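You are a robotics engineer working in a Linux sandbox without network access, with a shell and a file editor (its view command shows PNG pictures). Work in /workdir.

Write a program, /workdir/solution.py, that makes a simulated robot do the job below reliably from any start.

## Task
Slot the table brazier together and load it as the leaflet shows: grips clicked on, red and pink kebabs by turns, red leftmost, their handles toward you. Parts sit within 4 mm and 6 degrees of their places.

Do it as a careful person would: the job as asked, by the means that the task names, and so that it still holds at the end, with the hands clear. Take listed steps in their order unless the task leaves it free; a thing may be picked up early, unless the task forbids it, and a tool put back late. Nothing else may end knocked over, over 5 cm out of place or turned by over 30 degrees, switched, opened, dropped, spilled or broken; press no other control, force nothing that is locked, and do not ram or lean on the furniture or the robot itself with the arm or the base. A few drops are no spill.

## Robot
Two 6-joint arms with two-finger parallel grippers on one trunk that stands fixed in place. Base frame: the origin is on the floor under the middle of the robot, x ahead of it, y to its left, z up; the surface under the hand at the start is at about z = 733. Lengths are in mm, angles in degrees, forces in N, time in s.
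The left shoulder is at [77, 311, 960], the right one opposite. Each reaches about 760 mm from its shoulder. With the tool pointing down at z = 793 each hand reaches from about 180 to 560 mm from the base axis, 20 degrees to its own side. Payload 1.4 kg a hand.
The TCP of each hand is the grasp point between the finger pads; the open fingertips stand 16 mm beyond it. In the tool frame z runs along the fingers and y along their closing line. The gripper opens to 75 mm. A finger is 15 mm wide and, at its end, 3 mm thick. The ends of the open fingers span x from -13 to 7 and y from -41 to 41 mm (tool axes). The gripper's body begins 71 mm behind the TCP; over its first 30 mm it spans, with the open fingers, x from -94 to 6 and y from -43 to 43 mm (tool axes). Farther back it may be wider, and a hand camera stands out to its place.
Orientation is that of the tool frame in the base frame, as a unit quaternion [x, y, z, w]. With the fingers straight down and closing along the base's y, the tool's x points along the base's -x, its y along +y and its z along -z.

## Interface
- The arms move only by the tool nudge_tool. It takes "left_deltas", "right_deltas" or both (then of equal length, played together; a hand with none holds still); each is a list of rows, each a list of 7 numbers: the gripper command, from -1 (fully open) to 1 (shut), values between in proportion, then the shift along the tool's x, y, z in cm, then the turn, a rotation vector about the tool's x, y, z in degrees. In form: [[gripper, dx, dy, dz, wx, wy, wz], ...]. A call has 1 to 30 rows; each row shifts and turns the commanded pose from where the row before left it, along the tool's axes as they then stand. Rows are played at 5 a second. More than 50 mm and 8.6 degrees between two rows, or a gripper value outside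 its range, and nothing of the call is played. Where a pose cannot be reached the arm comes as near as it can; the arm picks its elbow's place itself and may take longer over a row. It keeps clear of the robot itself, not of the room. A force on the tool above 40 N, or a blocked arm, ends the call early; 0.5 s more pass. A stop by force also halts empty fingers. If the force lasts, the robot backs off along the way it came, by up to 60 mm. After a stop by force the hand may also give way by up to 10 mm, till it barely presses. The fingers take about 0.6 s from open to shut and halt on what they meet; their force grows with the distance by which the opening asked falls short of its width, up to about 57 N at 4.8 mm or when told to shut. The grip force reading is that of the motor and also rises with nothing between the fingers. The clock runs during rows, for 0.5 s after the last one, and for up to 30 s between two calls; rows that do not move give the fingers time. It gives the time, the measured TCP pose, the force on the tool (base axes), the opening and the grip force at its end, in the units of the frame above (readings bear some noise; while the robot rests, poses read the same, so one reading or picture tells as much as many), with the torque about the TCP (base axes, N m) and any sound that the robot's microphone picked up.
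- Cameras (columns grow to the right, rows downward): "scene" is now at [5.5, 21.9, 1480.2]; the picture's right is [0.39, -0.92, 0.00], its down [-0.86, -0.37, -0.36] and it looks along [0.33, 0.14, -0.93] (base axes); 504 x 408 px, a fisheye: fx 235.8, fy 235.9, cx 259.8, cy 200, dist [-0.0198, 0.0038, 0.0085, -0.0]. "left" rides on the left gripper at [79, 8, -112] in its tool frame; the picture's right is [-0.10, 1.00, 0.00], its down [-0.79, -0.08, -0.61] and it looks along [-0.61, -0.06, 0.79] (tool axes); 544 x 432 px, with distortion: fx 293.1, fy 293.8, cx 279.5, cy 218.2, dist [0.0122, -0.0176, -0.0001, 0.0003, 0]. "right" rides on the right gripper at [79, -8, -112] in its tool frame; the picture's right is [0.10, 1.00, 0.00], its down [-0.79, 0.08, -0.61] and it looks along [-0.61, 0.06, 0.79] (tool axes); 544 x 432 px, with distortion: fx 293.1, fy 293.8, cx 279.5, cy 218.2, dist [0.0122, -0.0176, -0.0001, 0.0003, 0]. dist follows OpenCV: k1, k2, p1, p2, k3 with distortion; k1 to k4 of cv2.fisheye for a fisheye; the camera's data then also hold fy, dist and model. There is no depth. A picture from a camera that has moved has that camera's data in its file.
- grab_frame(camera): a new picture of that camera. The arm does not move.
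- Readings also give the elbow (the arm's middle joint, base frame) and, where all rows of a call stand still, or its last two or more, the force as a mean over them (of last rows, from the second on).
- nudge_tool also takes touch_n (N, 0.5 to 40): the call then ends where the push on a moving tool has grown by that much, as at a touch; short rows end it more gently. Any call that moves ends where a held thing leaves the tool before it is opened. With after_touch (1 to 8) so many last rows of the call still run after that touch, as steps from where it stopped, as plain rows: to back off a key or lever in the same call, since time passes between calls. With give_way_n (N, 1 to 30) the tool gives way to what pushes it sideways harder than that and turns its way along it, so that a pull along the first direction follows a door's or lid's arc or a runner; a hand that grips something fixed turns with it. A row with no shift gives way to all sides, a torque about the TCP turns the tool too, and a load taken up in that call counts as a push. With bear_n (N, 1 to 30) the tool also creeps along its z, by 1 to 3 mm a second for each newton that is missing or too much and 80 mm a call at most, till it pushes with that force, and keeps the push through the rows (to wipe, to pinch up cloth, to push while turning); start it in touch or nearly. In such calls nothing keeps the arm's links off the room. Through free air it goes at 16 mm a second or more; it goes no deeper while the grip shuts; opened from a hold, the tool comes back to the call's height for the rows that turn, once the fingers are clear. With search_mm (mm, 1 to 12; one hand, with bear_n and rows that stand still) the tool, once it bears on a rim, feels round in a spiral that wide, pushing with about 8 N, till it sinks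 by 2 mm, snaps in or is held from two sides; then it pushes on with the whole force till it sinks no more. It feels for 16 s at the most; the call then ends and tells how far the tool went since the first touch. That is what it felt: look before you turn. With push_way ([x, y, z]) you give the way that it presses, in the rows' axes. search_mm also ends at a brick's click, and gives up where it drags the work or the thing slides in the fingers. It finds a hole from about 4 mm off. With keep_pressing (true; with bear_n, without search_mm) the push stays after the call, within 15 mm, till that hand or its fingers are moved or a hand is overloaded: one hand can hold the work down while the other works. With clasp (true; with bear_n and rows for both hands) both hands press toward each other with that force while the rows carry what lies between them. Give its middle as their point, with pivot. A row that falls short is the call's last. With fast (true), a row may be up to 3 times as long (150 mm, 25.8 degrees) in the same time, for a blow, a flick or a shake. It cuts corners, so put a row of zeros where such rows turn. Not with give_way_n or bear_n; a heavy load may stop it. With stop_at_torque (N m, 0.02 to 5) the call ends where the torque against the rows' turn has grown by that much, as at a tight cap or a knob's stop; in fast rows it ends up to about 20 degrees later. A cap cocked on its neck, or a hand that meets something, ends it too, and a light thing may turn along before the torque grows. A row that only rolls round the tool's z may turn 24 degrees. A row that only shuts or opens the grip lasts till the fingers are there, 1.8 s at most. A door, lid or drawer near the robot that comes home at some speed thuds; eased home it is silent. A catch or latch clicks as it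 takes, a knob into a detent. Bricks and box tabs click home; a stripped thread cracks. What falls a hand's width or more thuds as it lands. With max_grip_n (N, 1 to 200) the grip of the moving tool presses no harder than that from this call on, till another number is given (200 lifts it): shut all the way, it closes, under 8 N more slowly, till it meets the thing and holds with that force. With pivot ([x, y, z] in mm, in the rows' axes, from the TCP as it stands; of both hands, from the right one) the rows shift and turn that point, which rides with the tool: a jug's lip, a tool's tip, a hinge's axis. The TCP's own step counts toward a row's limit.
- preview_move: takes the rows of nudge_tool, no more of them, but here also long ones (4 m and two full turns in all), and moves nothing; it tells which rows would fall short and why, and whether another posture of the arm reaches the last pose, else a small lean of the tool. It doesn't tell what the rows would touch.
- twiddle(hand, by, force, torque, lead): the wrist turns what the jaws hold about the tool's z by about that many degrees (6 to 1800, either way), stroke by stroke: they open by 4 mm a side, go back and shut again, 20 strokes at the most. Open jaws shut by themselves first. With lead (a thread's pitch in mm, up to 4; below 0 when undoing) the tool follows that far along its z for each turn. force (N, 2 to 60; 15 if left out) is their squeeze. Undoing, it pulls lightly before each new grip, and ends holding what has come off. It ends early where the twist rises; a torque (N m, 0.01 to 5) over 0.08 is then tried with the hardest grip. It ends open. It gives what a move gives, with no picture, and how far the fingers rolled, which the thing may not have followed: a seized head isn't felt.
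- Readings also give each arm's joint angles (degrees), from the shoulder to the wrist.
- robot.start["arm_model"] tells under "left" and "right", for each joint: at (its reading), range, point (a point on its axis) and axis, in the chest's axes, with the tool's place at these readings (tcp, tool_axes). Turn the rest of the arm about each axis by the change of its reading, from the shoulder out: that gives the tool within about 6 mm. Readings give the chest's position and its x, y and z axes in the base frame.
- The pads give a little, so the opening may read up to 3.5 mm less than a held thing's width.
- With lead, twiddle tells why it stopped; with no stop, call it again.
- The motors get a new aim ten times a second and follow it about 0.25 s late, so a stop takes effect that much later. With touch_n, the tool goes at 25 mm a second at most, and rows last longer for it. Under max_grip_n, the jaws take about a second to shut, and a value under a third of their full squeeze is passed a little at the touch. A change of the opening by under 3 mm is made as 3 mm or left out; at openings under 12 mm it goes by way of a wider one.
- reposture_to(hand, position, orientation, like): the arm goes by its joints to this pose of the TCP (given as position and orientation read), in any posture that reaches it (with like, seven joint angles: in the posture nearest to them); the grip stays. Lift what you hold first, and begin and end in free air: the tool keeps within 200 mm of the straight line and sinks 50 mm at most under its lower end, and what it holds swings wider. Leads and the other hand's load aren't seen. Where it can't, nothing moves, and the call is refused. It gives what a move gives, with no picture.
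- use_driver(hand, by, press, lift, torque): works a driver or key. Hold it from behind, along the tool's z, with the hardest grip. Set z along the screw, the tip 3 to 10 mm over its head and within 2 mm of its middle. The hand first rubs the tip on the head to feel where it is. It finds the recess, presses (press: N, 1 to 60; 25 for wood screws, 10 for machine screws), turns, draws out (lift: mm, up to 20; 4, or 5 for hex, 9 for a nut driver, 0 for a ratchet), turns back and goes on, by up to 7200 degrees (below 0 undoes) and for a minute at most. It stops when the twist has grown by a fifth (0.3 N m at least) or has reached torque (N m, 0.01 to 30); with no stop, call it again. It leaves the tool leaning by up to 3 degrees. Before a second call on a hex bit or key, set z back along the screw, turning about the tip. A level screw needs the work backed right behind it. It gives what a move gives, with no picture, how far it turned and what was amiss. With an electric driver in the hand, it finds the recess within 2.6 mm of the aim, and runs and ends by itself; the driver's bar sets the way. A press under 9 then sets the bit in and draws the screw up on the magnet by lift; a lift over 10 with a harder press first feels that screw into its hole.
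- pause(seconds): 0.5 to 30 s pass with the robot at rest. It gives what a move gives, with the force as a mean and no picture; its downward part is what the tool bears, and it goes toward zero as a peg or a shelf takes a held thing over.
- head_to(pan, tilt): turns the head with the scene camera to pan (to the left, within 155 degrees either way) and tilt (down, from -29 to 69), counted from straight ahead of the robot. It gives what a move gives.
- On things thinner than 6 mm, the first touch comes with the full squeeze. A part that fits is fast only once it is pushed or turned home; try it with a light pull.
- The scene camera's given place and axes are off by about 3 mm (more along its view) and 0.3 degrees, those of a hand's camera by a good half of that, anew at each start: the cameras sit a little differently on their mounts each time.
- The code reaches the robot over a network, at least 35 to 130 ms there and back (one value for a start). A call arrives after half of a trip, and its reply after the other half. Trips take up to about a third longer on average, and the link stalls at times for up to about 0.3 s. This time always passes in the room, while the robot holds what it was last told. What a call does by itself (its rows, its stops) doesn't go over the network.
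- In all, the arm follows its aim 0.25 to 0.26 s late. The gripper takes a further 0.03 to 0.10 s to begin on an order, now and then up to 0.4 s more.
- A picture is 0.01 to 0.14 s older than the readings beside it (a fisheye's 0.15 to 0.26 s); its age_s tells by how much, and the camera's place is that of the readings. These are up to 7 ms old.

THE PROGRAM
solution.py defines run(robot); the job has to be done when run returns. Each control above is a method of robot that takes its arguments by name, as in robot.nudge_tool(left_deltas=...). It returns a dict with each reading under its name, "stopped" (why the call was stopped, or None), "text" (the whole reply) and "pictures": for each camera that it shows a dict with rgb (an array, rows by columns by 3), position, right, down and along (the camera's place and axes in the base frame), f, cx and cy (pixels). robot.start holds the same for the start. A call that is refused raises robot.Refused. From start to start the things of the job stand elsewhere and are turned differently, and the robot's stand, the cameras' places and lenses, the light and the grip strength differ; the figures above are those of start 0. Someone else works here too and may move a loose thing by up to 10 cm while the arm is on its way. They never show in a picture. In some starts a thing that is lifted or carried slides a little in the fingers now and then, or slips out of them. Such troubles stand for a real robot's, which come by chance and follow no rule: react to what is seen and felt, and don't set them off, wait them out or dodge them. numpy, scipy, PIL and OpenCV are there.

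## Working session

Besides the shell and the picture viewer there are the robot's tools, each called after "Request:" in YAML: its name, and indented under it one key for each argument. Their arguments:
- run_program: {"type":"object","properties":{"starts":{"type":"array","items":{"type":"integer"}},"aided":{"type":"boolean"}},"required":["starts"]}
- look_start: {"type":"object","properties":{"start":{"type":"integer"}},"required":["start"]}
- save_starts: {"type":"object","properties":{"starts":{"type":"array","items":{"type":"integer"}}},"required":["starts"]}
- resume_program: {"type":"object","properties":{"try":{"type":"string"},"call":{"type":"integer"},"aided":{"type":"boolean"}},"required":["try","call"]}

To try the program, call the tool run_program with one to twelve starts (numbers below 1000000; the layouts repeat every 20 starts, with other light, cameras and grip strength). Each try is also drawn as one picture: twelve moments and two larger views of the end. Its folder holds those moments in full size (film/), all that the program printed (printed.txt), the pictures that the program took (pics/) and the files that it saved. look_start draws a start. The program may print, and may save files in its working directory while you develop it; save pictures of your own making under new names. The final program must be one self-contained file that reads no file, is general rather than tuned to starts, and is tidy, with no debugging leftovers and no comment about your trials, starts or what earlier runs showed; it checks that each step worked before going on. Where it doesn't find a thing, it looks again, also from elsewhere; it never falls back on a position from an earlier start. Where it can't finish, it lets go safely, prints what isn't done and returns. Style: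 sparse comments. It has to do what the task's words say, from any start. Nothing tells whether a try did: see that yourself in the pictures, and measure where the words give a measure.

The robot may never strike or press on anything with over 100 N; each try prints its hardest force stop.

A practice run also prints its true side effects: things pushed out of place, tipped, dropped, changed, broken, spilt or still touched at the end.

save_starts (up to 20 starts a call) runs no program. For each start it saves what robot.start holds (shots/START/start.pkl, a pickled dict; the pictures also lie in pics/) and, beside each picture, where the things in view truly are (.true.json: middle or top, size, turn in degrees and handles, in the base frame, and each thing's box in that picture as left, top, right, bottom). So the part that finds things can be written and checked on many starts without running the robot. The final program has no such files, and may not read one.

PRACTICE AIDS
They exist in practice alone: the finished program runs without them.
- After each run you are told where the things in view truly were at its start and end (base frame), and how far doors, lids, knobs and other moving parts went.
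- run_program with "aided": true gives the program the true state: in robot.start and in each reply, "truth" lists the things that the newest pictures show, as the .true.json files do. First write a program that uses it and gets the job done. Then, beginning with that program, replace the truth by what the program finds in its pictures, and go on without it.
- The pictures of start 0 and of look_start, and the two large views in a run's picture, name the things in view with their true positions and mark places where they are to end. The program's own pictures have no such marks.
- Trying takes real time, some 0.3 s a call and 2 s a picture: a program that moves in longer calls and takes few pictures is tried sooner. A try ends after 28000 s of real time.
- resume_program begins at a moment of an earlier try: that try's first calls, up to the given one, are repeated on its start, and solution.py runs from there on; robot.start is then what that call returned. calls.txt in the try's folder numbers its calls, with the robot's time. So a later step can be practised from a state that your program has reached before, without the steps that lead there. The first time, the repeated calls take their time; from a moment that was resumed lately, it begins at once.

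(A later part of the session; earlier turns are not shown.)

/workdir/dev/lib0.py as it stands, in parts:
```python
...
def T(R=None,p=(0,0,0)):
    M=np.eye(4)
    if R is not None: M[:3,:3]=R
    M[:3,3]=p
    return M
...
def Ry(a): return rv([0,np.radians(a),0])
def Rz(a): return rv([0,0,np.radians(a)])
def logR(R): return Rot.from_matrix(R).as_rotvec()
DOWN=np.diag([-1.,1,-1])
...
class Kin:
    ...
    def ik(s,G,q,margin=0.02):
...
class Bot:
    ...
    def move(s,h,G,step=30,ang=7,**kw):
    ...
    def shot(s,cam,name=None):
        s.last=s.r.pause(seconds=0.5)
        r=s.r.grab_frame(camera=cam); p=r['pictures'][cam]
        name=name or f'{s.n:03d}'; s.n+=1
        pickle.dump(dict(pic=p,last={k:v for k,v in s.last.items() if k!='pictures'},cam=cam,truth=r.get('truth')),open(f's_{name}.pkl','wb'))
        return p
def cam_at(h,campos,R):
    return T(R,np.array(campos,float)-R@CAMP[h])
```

Request:
run_program:
  starts: [14]

```text
start 14: the program ran to its end; ended at 24 s after 24 calls; force stops 0; side effects: none; picture: runs/004_start14/film.png
truly, at the start (base frame, mm): brazier base middle [507.0, 110.0, 747.0], turned -88.0 degrees; brazier end plate middle [550.0, 430.0, 801.0], turned -90.0 degrees; notched side plate middle [440.0, 430.0, 776.0], turned -90.0 degrees; brazier end plate middle [605.0, 430.0, 801.0], turned -90.0 degrees; notched side plate middle [495.0, 430.0, 776.0], turned -90.0 degrees; coal grate middle [337.0, 403.0, 749.0], turned -88.0 degrees; charcoal briquette middle [317.0, 172.0, 749.0], turned 111.0 degrees; charcoal briquette middle [330.0, -14.0, 749.0], turned 30.0 degrees; lamb cube kebab middle [495.0, -148.0, 751.0], turned -92.0 degrees; minced kebab middle [492.0, -242.0, 751.0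], turned -92.0 degrees; lamb cube kebab middle [493.0, -195.0, 751.0], turned -92.0 degrees; minced kebab middle [488.0, -383.0, 751.0], turned -92.0 degrees; lamb cube kebab middle [489.0, -336.0, 751.0], turned -92.0 degrees; minced kebab middle [491.0, -289.0, 751.0], turned -92.0 degrees; wooden carrying grip middle [304.0, -167.0, 739.0], turned 66.0 degrees; wooden carrying grip middle [281.0, -275.0, 746.0], turned -63.0 degrees
truly, at the end (base frame, mm): brazier base middle [507.0, 110.0, 747.0], turned -88.0 degrees; brazier end plate middle [550.0, 430.0, 801.0], turned -90.0 degrees; notched side plate middle [440.0, 430.0, 776.0], turned -90.0 degrees; brazier end plate middle [605.0, 430.0, 801.0], turned -90.0 degrees; notched side plate middle [495.0, 430.0, 776.0], turned -90.0 degrees; coal grate middle [337.0, 403.0, 749.0], turned -88.0 degrees; charcoal briquette middle [317.0, 172.0, 749.0], turned 111.0 degrees; charcoal briquette middle [330.0, -14.0, 749.0], turned 30.0 degrees; lamb cube kebab middle [495.0, -148.0, 751.0], turned -92.0 degrees; minced kebab middle [492.0, -242.0, 751.0], turned -92.0 degrees; lamb cube kebab middle [493.0, -195.0, 751.0], turned -92.0 degrees; minced kebab middle [488.0, -383.0, 751.0], turned -92.0 degrees; lamb cube kebab middle [489.0, -336.0, 751.0], turned -92.0 degrees; minced kebab middle [491.0, -289.0, 751.0], turned -92.0 degrees; wooden carrying grip middle [304.0, -167.0, 739.0], turned 66.0 degrees; wooden carrying grip middle [281.0, -275.0, 746.0], turned -63.0 degrees
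SHORT left [17.1 24.1 15.7] [ 0.3 -0.3  0.2] [18.9, 62.6, 0.0, 16.9, 56.7, 103.0, 13.3]
SHORT left [48.6 68.7 48.1] [ 0.1 -0.   0.1] [23.3, 67.2, 0.0, 18.4, 51.8, 106.1, 16.8]
SHORT left [-12.8  63.8 -15.3] [ 0.3 -0.   0. ] [23.8, 67.9, 0.0, 17.3, 52.2, 106.4, 17.3]
```

```bash
cd /workdir; cat > dev/mont.py <<'EOF'
import sys,glob,pickle,cv2,numpy as np
# usage: mont.py out cols scale files...
out,cols,sc=sys.argv[1],int(sys.argv[2]),float(sys.argv[3])
ims=[]
for f in sys.argv[4:]:
    if f.endswith('pkl'):
        d=pickle.load(open(f,'rb')); im=d['pic']['rgb'][:,:,::-1]
        if d['cam']!='scene': im=im[::-1,::-1]
    else:
        im=cv2.imread(f)
        if f.endswith(('_left.png','_right.png')): im=im[::-1,::-1]
    im=cv2.resize(np.ascontiguousarray(im),None,fx=sc,fy=sc,interpolation=cv2.INTER_CUBIC if sc>1 else cv2.INTER_AREA)
    cv2.putText(im,f.split('/')[-1][:-4],(5,18),0,0.6,(0,255,0),2); ims.append(im)
H=max(i.shape[0] for i in ims);W=max(i.shape[1] for i in ims)
ims=[np.pad(i,((0,H-i.shape[0]),(0,W-i.shape[1]),(0,0))) for i in ims]
while len(ims)%cols: ims.append(np.zeros_like(ims[0]))
cv2.imwrite(out,np.vstack([np.hstack(ims[i:i+cols]) for i in range(0,len(ims),cols)]))
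EOF
python3 dev/mont.py v/a.png 2 1.7 runs/004_start14/s_00[0-3].pkl; python3 dev/mont.py v/b.png 2 1.7 runs/004_start14/s_00[4-6].pkl
```

```text
(no output)
```

View /workdir/v/a.png

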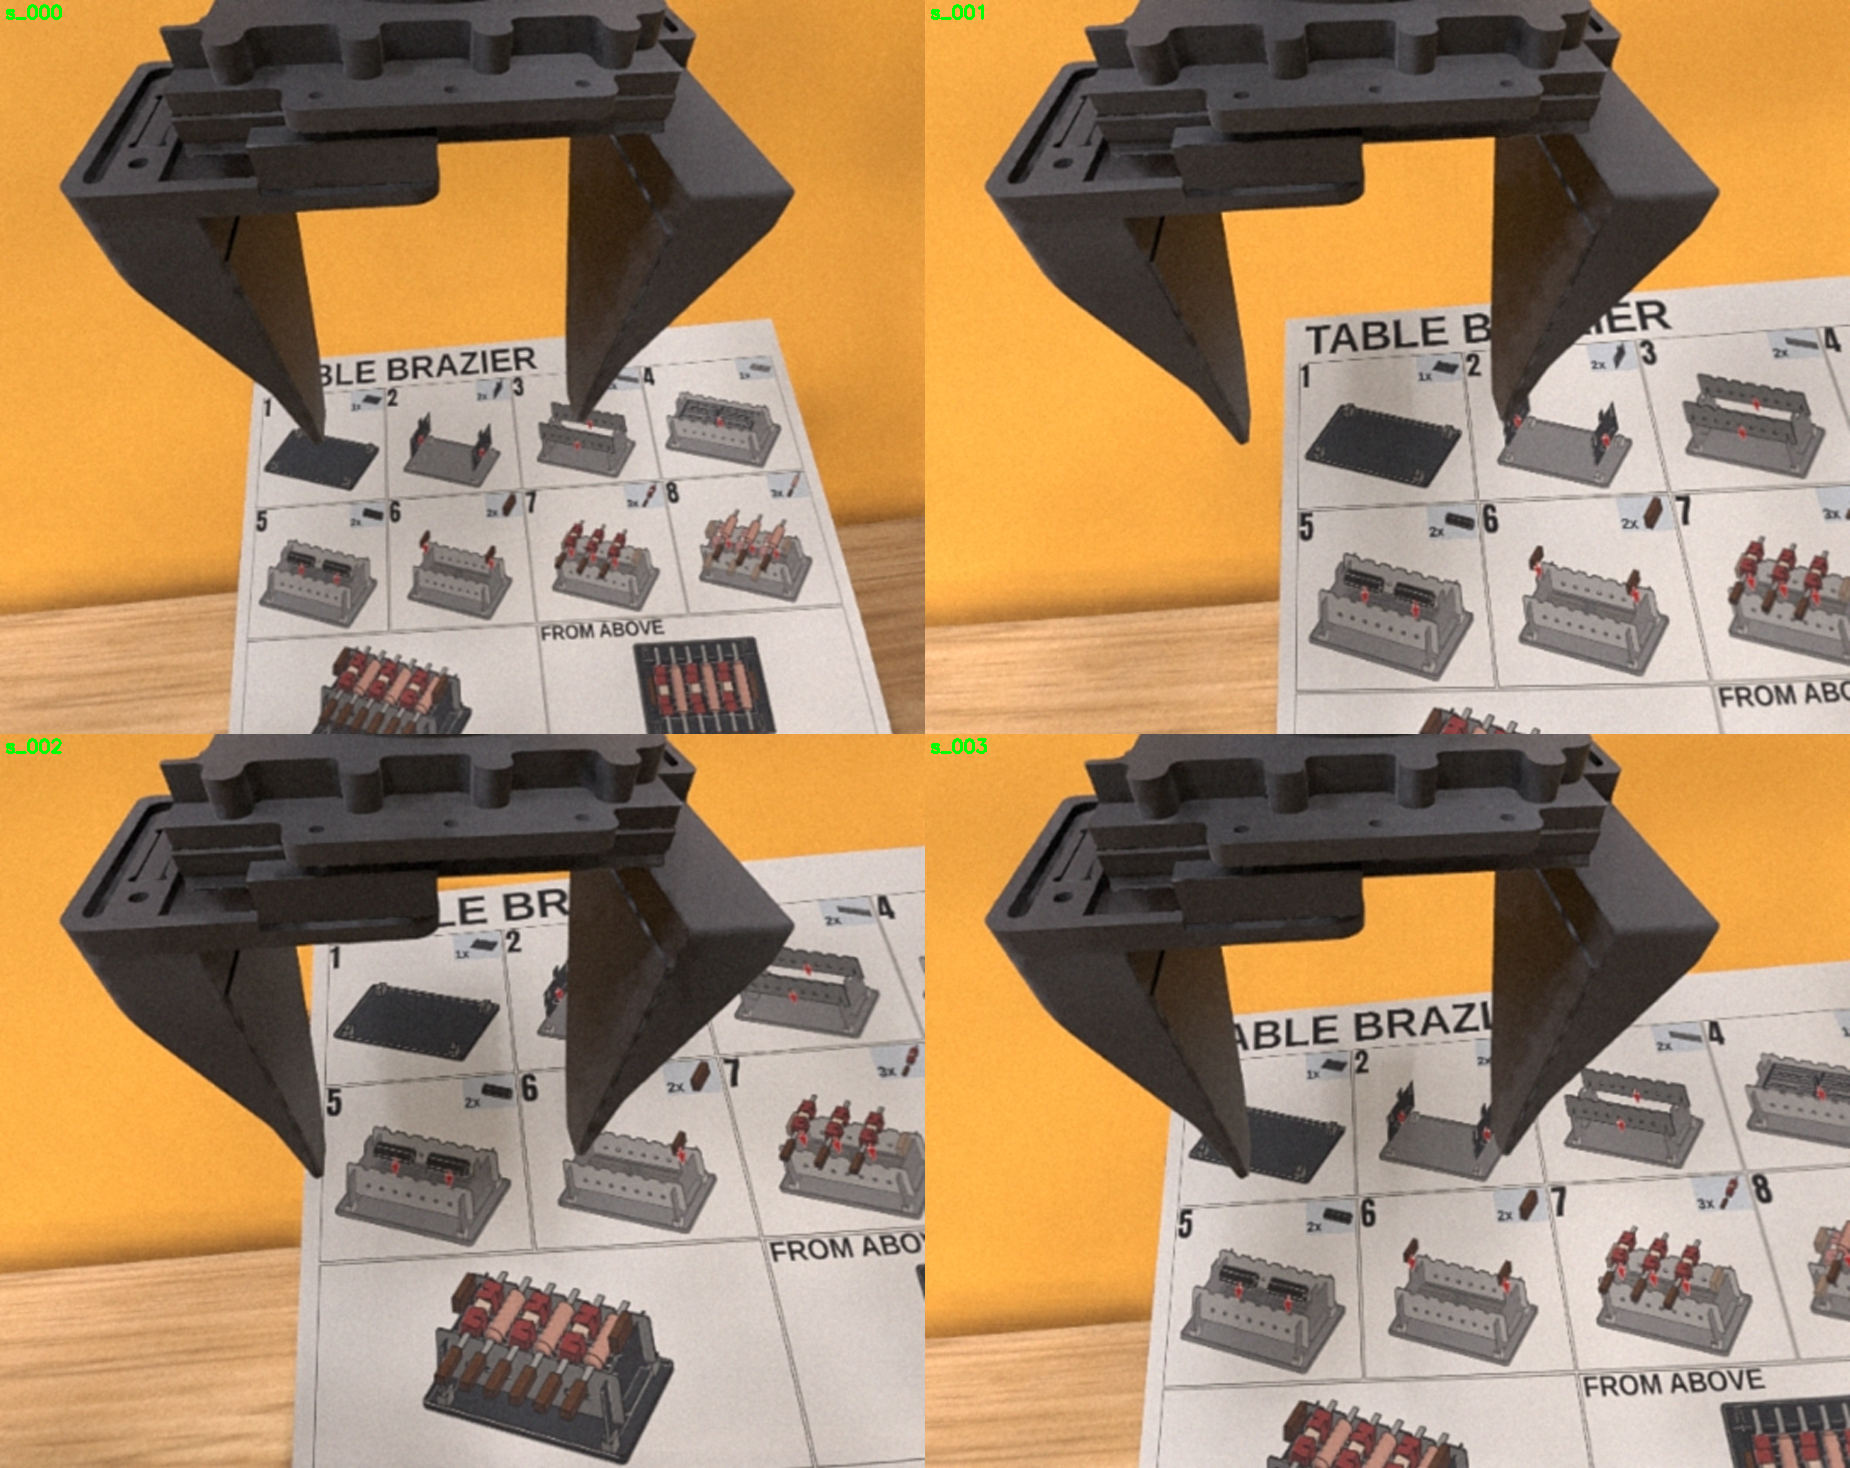

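```bash
cd /workdir; cat >> dev/lib0.py <<'EOF'
def view_pose(h,P,d,yaw,pitch,off=20):
    "tool pose with P at distance d from the camera, `off` degrees from tool z toward the fingers"
    R=Rz(yaw)@Ry(-pitch)@DOWN
    v=R@np.array([-np.sin(np.radians(off)),0,np.cos(np.radians(off))])
    return cam_at(h,np.array(P,float)-d*v,R)
def low(G):
    pts=np.array([[0,41,16],[0,-41,16],[95,0,-100],[-94,43,-71],[-94,-43,-71],[0,0,16]])
    return (pts@G[:3,:3].T+G[:3,3])[:,2].min()
def goview(b,h,G,name,zmin=880,safe=960):
    q,e=b.kin[h].ik(G,b.q(h))
    if e>1 or low(G)<zmin: print('skip',name,round(e),round(low(G))); return
    A=b.cmd[h]
    if np.linalg.norm(A[:3,3]-G[:3,3])>120 or np.linalg.norm(logR(A[:3,:3].T@G[:3,:3]))>0.5:
        for X in (A,G):
            Y=X.copy(); Y[2,3]+=max(0,900-low(X))
            b.move(h,Y)
    b.move(h,G); b.shot(h,name)
EOF
cat > solution.py <<'EOF'
import sys; sys.path.insert(0,'/workdir/dev')
from lib0 import *
def run(robot):
    b=Bot(robot)
    h='left'
    b.move('right',T(DOWN,[280,-400,1000]))
    b.move(h,T(DOWN,[330,450,980]))
    i=0
    def V(tag,P,d,yaw,pitch,off=20,zmin=790):
        nonlocal i
        goview(b,h,view_pose(h,P,d,yaw,pitch,off),f'{i:02d}{tag}',zmin); i+=1
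    V('grate',[337,403,750],230,0,0)
    V('grate',[337,403,750],200,60,0)
    V('grate',[337,403,750],200,-70,0)
    V('grate',[337,403,750],200,0,20)
    V('side',[440,430,780],220,0,20)
    V('side',[440,430,780],220,0,35)
    V('side',[440,520,780],180,0,35)
    V('side',[440,340,780],180,0,35)
    V('end',[550,430,820],220,0,30,zmin=840)
    V('end',[550,430,820],200,0,0,zmin=880)
    V('end',[550,430,820],220,-80,0,zmin=880)
    V('end',[550,430,820],220,70,0,zmin=880)
    V('end',[575,430,810],250,0,0,off=10,zmin=880)
    V('end',[575,380,800],240,45,20,zmin=850)
    V('base',[507,110,750],330,0,0)
    V('base',[507,110,750],330,-40,0)
    V('sock',[430,235,750],170,0,0,zmin=775)
    V('sock',[430,235,750],170,-60,0,zmin=775)
    V('sock',[430,235,750],170,0,25,zmin=775)
    V('sock',[430,235,750],170,-90,10,zmin=775)
    V('sock',[580,235,750],170,-20,10,zmin=775)
    V('briq',[317,172,750],180,-20,0,zmin=775)
    for k,(y,z) in enumerate([(190,940),(110,940),(190,890),(110,890)]):
        goview(b,h,cam_at(h,[560,y,z],Rz(-20)@Ry(-55)@DOWN),f'{i:02d}leaf',790); i+=1
    b.move(h,T(DOWN,[330,300,980]));b.move(h,T(DOWN,[250,480,980]))
    h='right'
    V('keb',[450,-270,750],300,0,0)
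    V('keb',[420,-195,750],180,0,0,zmin=780)
    V('keb',[500,-195,750],180,0,0,zmin=780)
    V('keb',[430,-150,750],190,-70,15,zmin=780)
    V('keb',[550,-150,750],190,70,0,zmin=780)
    V('grip',[304,-167,740],160,0,0,zmin=750)
    V('grip',[304,-167,740],160,66,0,zmin=750)
    V('grip',[304,-167,740],170,-24,25,zmin=755)
    V('grip',[304,-167,740],170,110,10,zmin=755)
    V('grip',[281,-275,745],160,27,0,zmin=760)
    V('grip',[281,-275,745],160,-63,0,zmin=760)
    for k,(y,z) in enumerate([(-20,940),(-20,890)]):
        goview(b,h,cam_at(h,[540,y,z],Rz(20)@Ry(-55)@DOWN),f'{i:02d}leaf',790); i+=1
EOF
```

```text
(no output)
```

Request:
run_program:
  starts: [14]

```text
start 14: the program ran to its end; ended at 179 s after 140 calls; force stops 0; side effects: none; picture: runs/005_start14/film.png
truly, at the start (base frame, mm): brazier base middle [507.0, 110.0, 747.0], turned -88.0 degrees; brazier end plate middle [550.0, 430.0, 801.0], turned -90.0 degrees; notched side plate middle [440.0, 430.0, 776.0], turned -90.0 degrees; brazier end plate middle [605.0, 430.0, 801.0], turned -90.0 degrees; notched side plate middle [495.0, 430.0, 776.0], turned -90.0 degrees; coal grate middle [337.0, 403.0, 749.0], turned -88.0 degrees; charcoal briquette middle [317.0, 172.0, 749.0], turned 111.0 degrees; charcoal briquette middle [330.0, -14.0, 749.0], turned 30.0 degrees; lamb cube kebab middle [495.0, -148.0, 751.0], turned -92.0 degrees; minced kebab middle [492.0, -242.0, 751.0], turned -92.0 degrees; lamb cube kebab middle [493.0, -195.0, 751.0], turned -92.0 degrees; minced kebab middle [488.0, -383.0, 751.0], turned -92.0 degrees; lamb cube kebab middle [489.0, -336.0, 751.0], turned -92.0 degrees; minced kebab middle [491.0, -289.0, 751.0], turned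 -92.0 degrees; wooden carrying grip middle [304.0, -167.0, 739.0], turned 66.0 degrees; wooden carrying grip middle [281.0, -275.0, 746.0], turned -63.0 degrees
truly, at the end (base frame, mm): brazier base middle [507.0, 110.0, 747.0], turned -88.0 degrees; brazier end plate middle [550.0, 430.0, 801.0], turned -90.0 degrees; notched side plate middle [440.0, 430.0, 776.0], turned -90.0 degrees; brazier end plate middle [605.0, 430.0, 801.0], turned -90.0 degrees; notched side plate middle [495.0, 430.0, 776.0], turned -90.0 degrees; coal grate middle [337.0, 403.0, 749.0], turned -88.0 degrees; charcoal briquette middle [317.0, 172.0, 749.0], turned 111.0 degrees; charcoal briquette middle [330.0, -14.0, 749.0], turned 30.0 degrees; lamb cube kebab middle [495.0, -148.0, 751.0], turned -92.0 degrees; lamb cube kebab middle [493.0, -195.0, 751.0], turned -92.0 degrees; minced kebab middle [488.0, -383.0, 751.0], turned -92.0 degrees; wooden carrying grip middle [304.0, -167.0, 739.0], turned 66.0 degrees; wooden carrying grip middle [281.0, -275.0, 746.0], turned -63.0 degrees; leaflet middle [767.0, 56.0, 866.0], turned -94.0 degrees; enamel kebab tray middle [491.0, -265.0, 739.0], turned -92.0 degrees
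skip 09end 42 880
skip 10end 53 899
skip 11end 44 899
skip 12end 79 928
skip 14base 78 932
skip 15base 44 932
skip 20sock 16 785
SHORT right [-9.9  1.9 42.6] [-0.9 -3.6  0.2] [12.6, 66.0, 0.0, 26.7, 83.7, 89.9, 12.8]
SHORT right [ -1.2 -15.1 -12.6] [ 3.   0.5 -1.3] [22.8, 35.8, 0.0, 90.9, 57.1, 104.4, 92.4]
skip 30keb 20 801
skip 37leaf 12 920
```

```bash
cd /workdir; ls runs/005_start14/*.pkl | xargs -n1 basename | tr '\n' ' '; python3 dev/mont.py v/a.png 3 1.15 runs/005_start14/s_0[0-8]*.pkl; python3 dev/mont.py v/b.png 3 1.15 runs/005_start14/s_1*.pkl runs/005_start14/s_2[1-4]*.pkl;  python3 dev/mont.py v/c.png 3 1.15 runs/005_start14/s_2[7-9]*.pkl runs/005_start14/s_3[1-6]*.pkl
```

```text
s_00grate.pkl s_01grate.pkl s_02grate.pkl s_03grate.pkl s_04side.pkl s_05side.pkl s_06side.pkl s_07side.pkl s_08end.pkl s_13end.pkl s_16sock.pkl s_17sock.pkl s_18sock.pkl s_19sock.pkl s_21briq.pkl s_22leaf.pkl s_23leaf.pkl s_24leaf.pkl s_25leaf.pkl s_26keb.pkl s_27keb.pkl s_28keb.pkl s_29keb.pkl s_31grip.pkl s_32grip.pkl s_33grip.pkl s_34grip.pkl s_35grip.pkl s_36grip.pkl s_38leaf.pkl 
```

View /workdir/v/a.png

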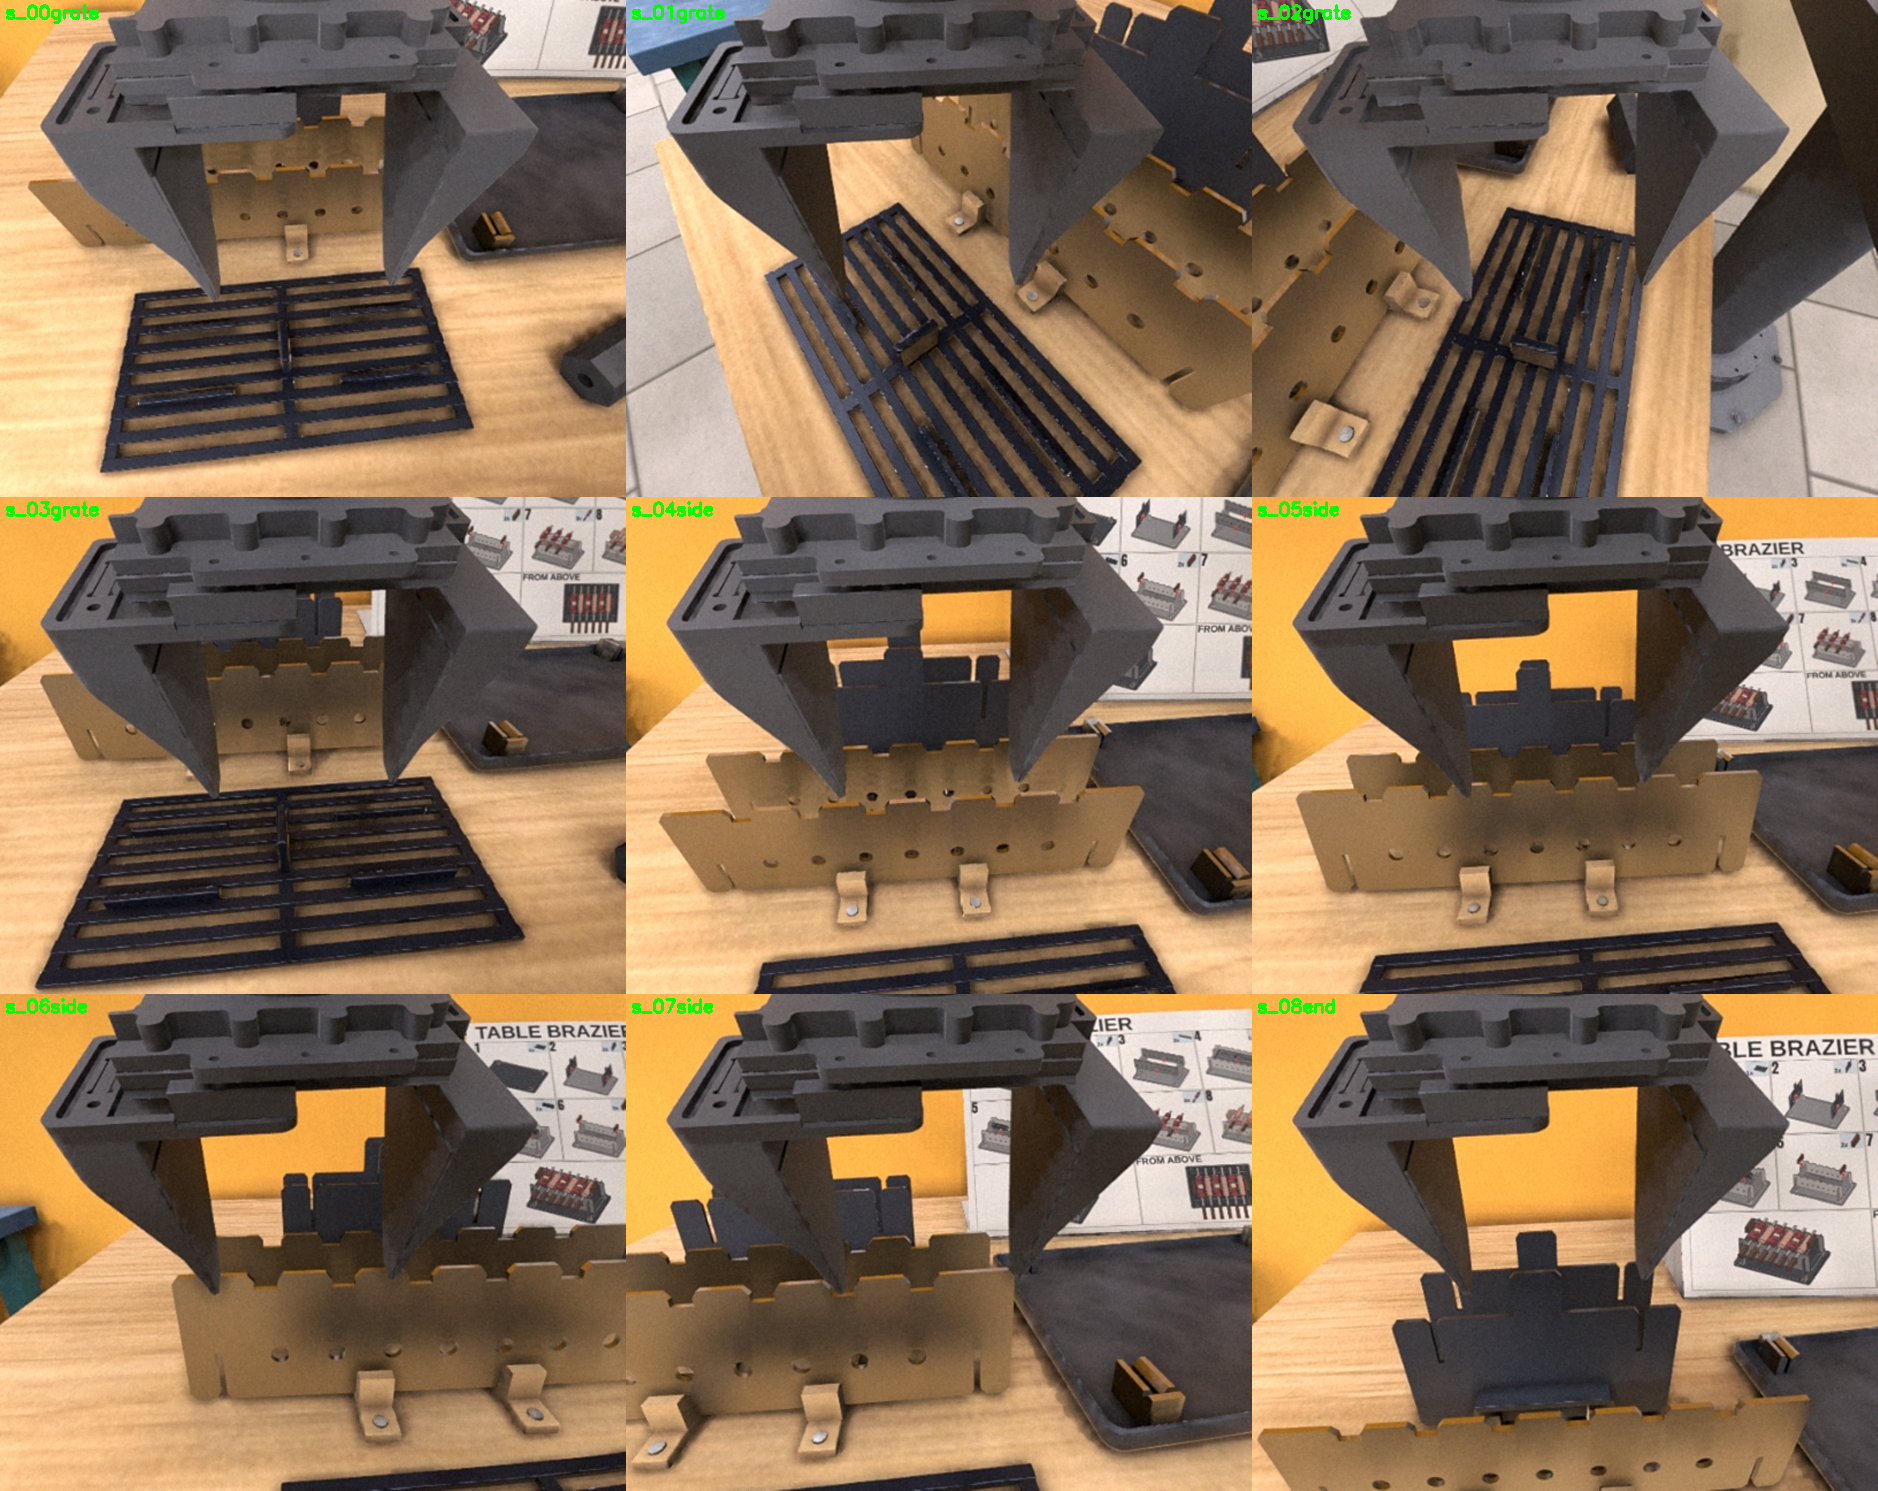

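View /workdir/v/b.png

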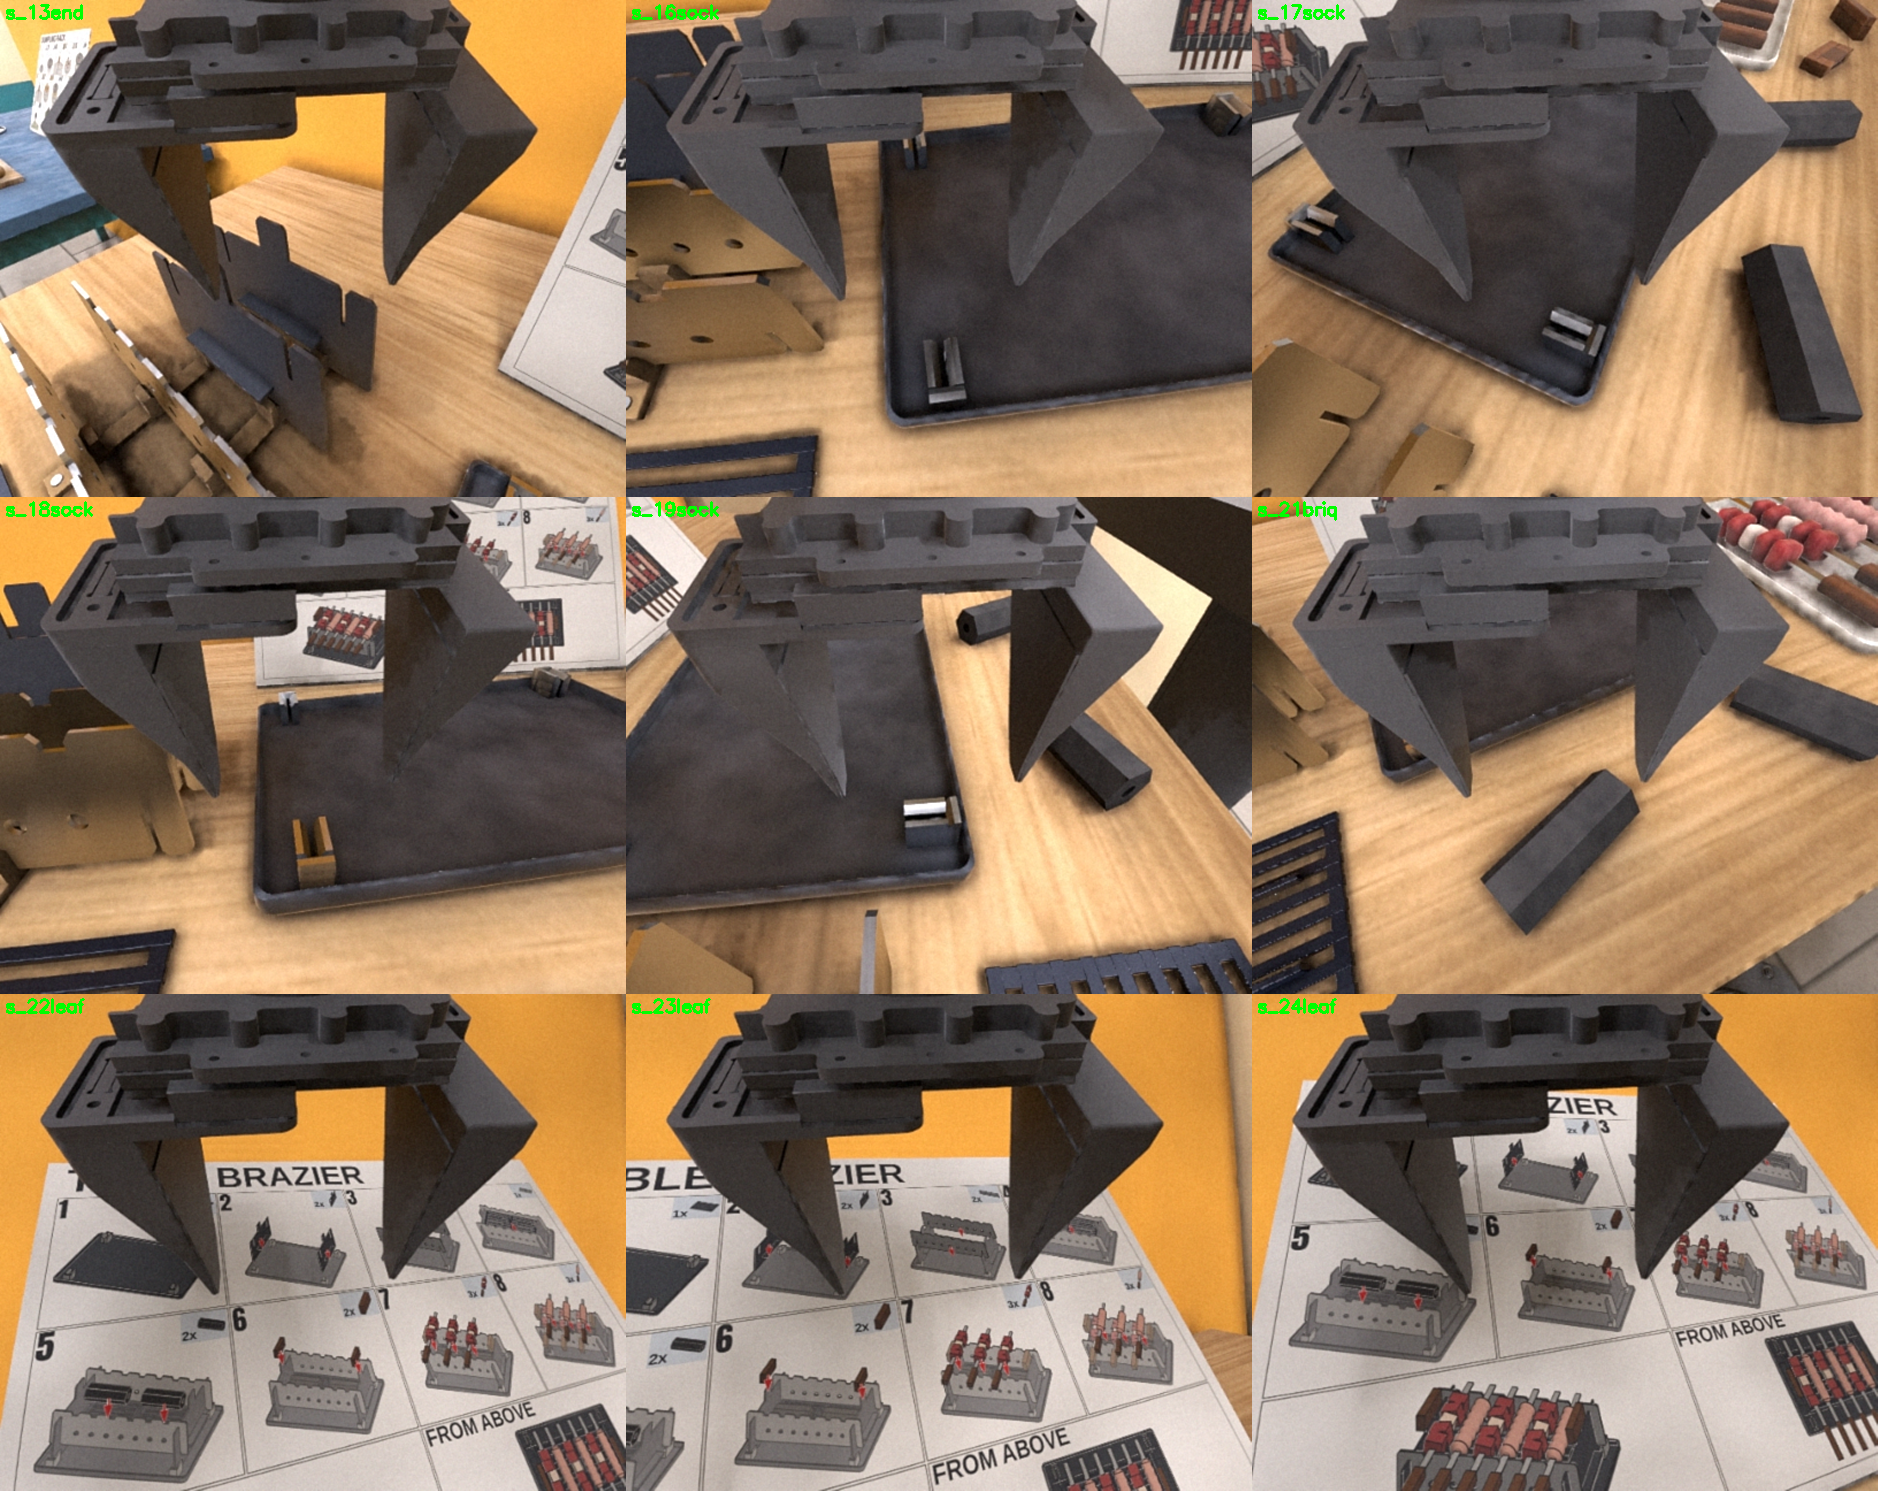

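View /workdir/v/c.png

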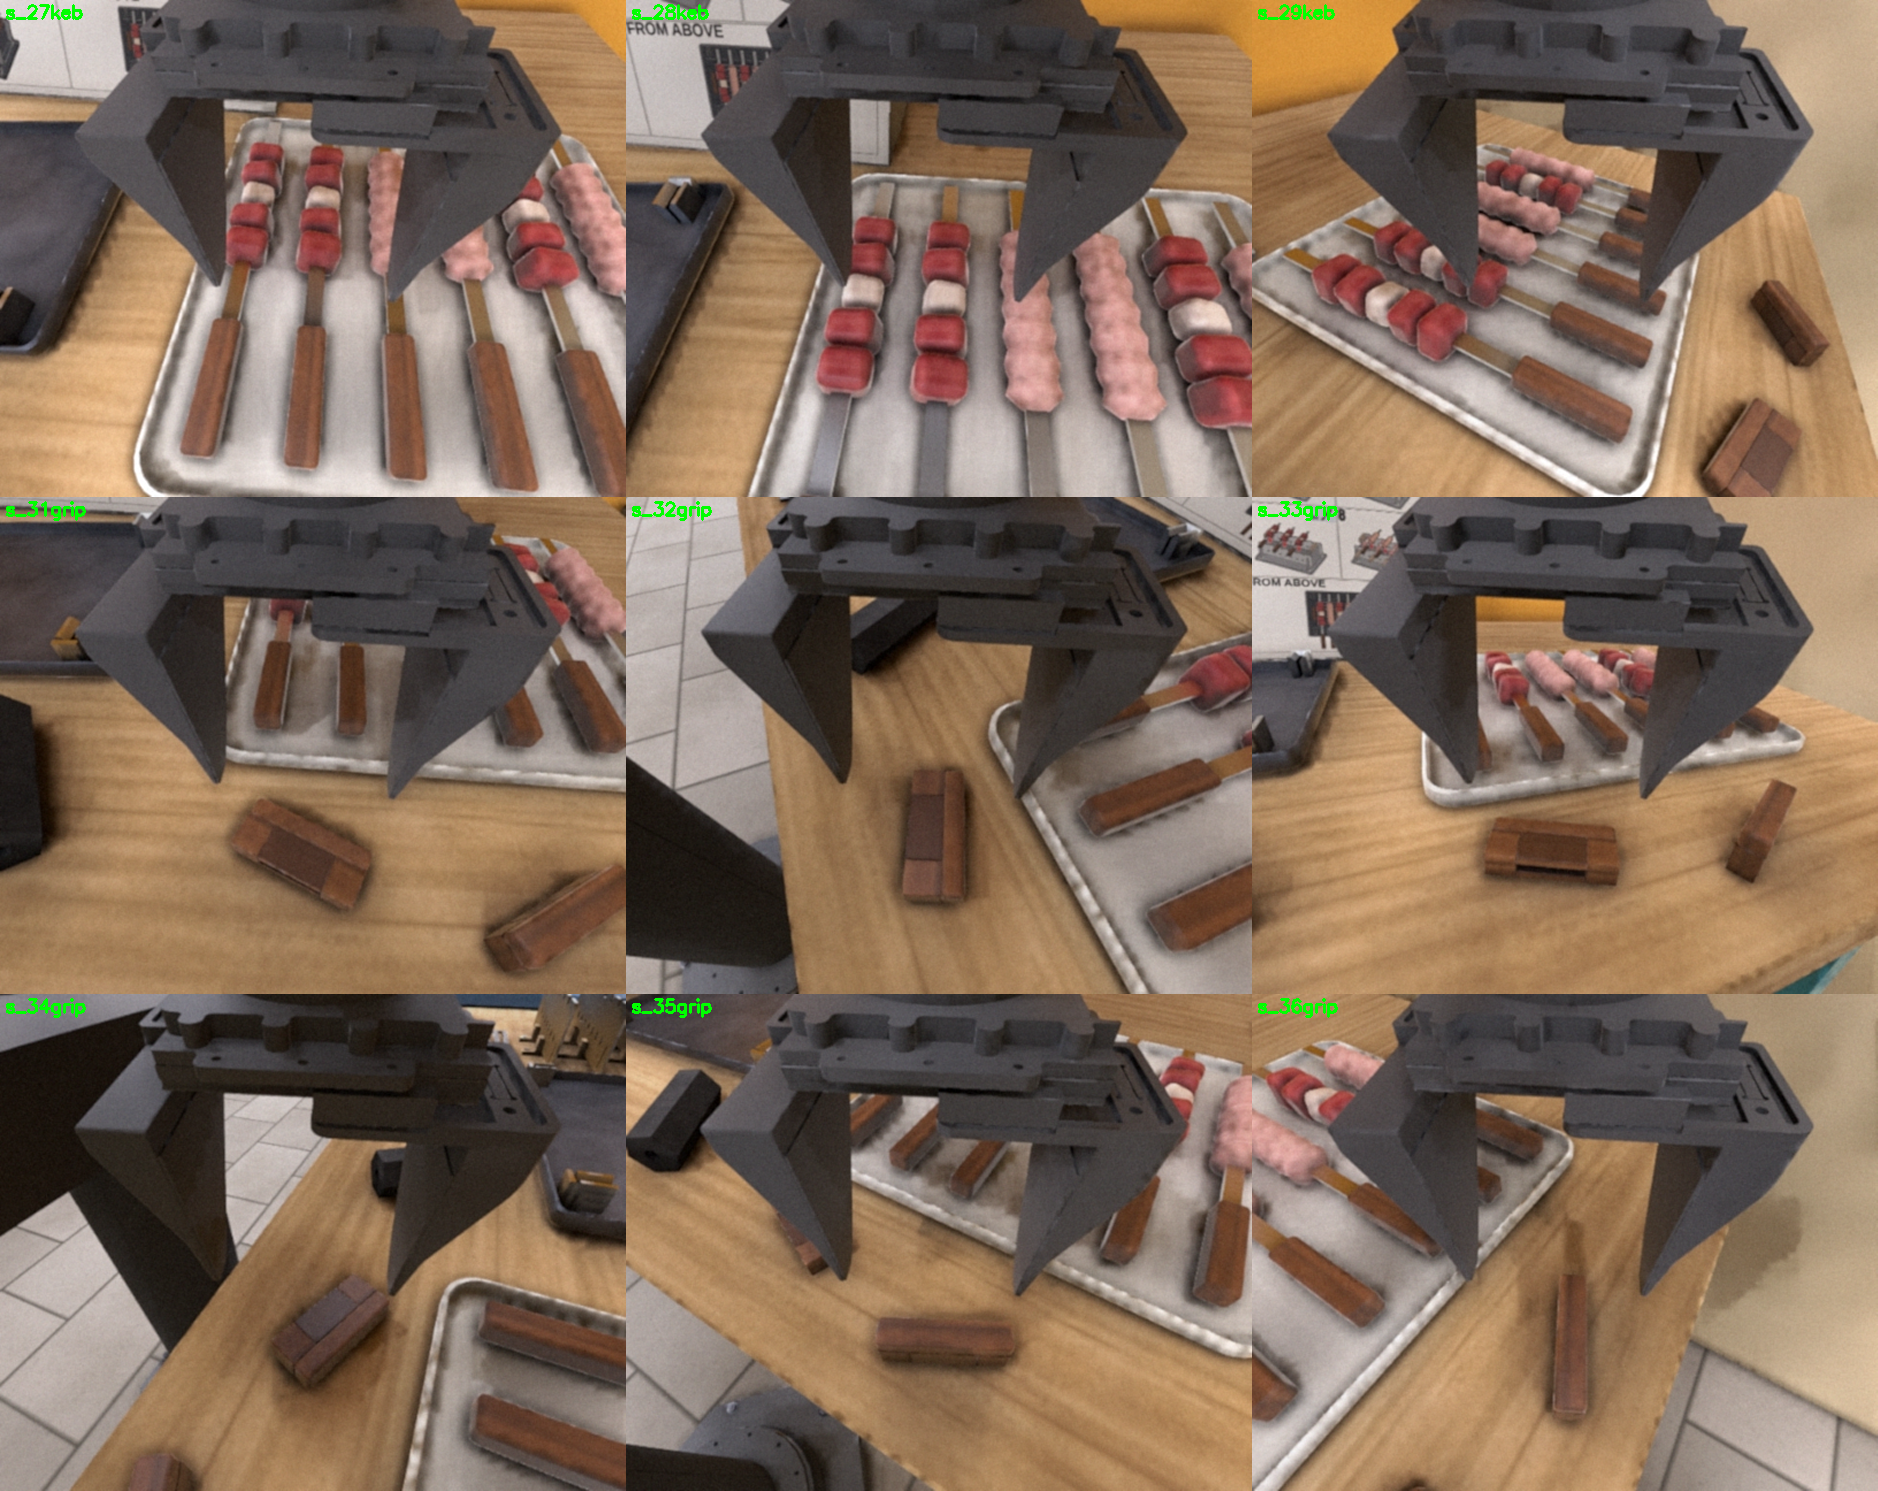

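```bash
cd /workdir; ls . dev runs; python3 -c "
import pickle,glob
for f in sorted(glob.glob('runs/005_start14/s_*.pkl'))[:3]:
    d=pickle.load(open(f,'rb')); print(f,{k:v for k,v in d['pic'].items() if k!='rgb'})
"; which gcc g++ cc clang; python3 -c "import numba" ; python3 -c "import matplotlib"; python3 -c "import torch"; python3 -c "import cv2; print([a for a in dir(cv2) if 'SIFT' in a or 'DIS' in a or a in ('dnn','ml','ximgproc')])"
```

```text
.:
dev
pics
runs
shots
solution.py
start0
truths.txt
v

dev:
__pycache__
lib0.py
mont.py

runs:
002_start1
003_start14
004_start14
005_start14
runs/005_start14/s_00grate.pkl {'position': array([259. , 402.2, 966.7]), 'right': array([ 0.0992,  0.995 , -0.0046]), 'down': array([ 0.7877, -0.0757,  0.6114]), 'along': array([ 0.608 , -0.0642, -0.7913]), 'f': 293.1, 'cx': 279.5, 'cy': 218.2, 'fy': 293.8, 'dist': array([ 0.0122, -0.0176, -0.0001,  0.0003,  0.    ]), 'model': 'radial', 'age_s': 0.048}
runs/005_start14/s_01grate.pkl {'position': array([302.4, 344.3, 937.9]), 'right': array([-0.8094,  0.5873, -0.0022]), 'down': array([0.4632, 0.6408, 0.6123]), 'along': array([ 0.3611,  0.4945, -0.7906]), 'f': 293.1, 'cx': 279.5, 'cy': 218.2, 'fy': 293.8, 'dist': array([ 0.0122, -0.0176, -0.0001,  0.0003,  0.    ]), 'model': 'radial', 'age_s': 0.028}
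runs/005_start14/s_02grate.pkl {'position': array([312.4, 467.5, 937.4]), 'right': array([0.9667, 0.2561, 0.0048]), 'down': array([ 0.1987, -0.7619,  0.6165]), 'along': array([ 0.1615, -0.595 , -0.7873]), 'f': 293.1, 'cx': 279.5, 'cy': 218.2, 'fy': 293.8, 'dist': array([ 0.0122, -0.0176, -0.0001,  0.0003,  0.    ]), 'model': 'radial', 'age_s': 0.017}
['CALIB_FIX_TANGENT_DIST', 'CALIB_HAND_EYE_DANIILIDIS', 'CALIB_ZERO_DISPARITY', 'CALIB_ZERO_TANGENT_DIST', 'CAP_OPENNI_DISPARITY_MAP', 'CAP_OPENNI_DISPARITY_MAP_32F', 'CAP_PROP_XI_LENS_FOCUS_DISTANCE', 'COLORMAP_CIVIDIS', 'COLORMAP_VIRIDIS', 'DISOPTICAL_FLOW_PRESET_FAST', 'DISOPTICAL_FLOW_PRESET_MEDIUM', 'DISOPTICAL_FLOW_PRESET_ULTRAFAST', 'DISOpticalFlow', 'DISOpticalFlow_PRESET_FAST', 'DISOpticalFlow_PRESET_MEDIUM', 'DISOpticalFlow_PRESET_ULTRAFAST', 'DISOpticalFlow_create', 'DIST_C', 'DIST_FAIR', 'DIST_HUBER', 'DIST_L1', 'DIST_L12', 'DIST_L2', 'DIST_LABEL_CCOMP', 'DIST_LABEL_PIXEL', 'DIST_MASK_3', 'DIST_MASK_5', 'DIST_MASK_PRECISE', 'DIST_USER', 'DIST_WELSCH', 'IMWRITE_JPEGXL_DISTANCE', 'SIFT', 'SIFT_create', 'STEREO_MATCHER_DISP_SCALE', 'STEREO_MATCHER_DISP_SHIFT', 'StereoMatcher_DISP_SCALE', 'StereoMatcher_DISP_SHIFT', 'dnn', 'ml']which: no gcc in (/usr/local/sbin:/usr/local/bin:/usr/sbin:/usr/bin:/sbin:/bin)
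which: no g++ in (/usr/local/sbin:/usr/local/bin:/usr/sbin:/usr/bin:/sbin:/bin)
which: no cc in (/usr/local/sbin:/usr/local/bin:/usr/sbin:/usr/bin:/sbin:/bin)
which: no clang in (/usr/local/sbin:/usr/local/bin:/usr/sbin:/usr/bin:/sbin:/bin)
Traceback (most recent call last):
  File "<string>", line 1, in <module>
    import numba
ModuleNotFoundError: No module named 'numba'
Traceback (most recent call last):
  File "<string>", line 1, in <module>
    import matplotlib
ModuleNotFoundError: No module named 'matplotlib'
Traceback (most recent call last):
  File "<string>", line 1, in <module>
    import torch
ModuleNotFoundError: No module named 'torch'
```

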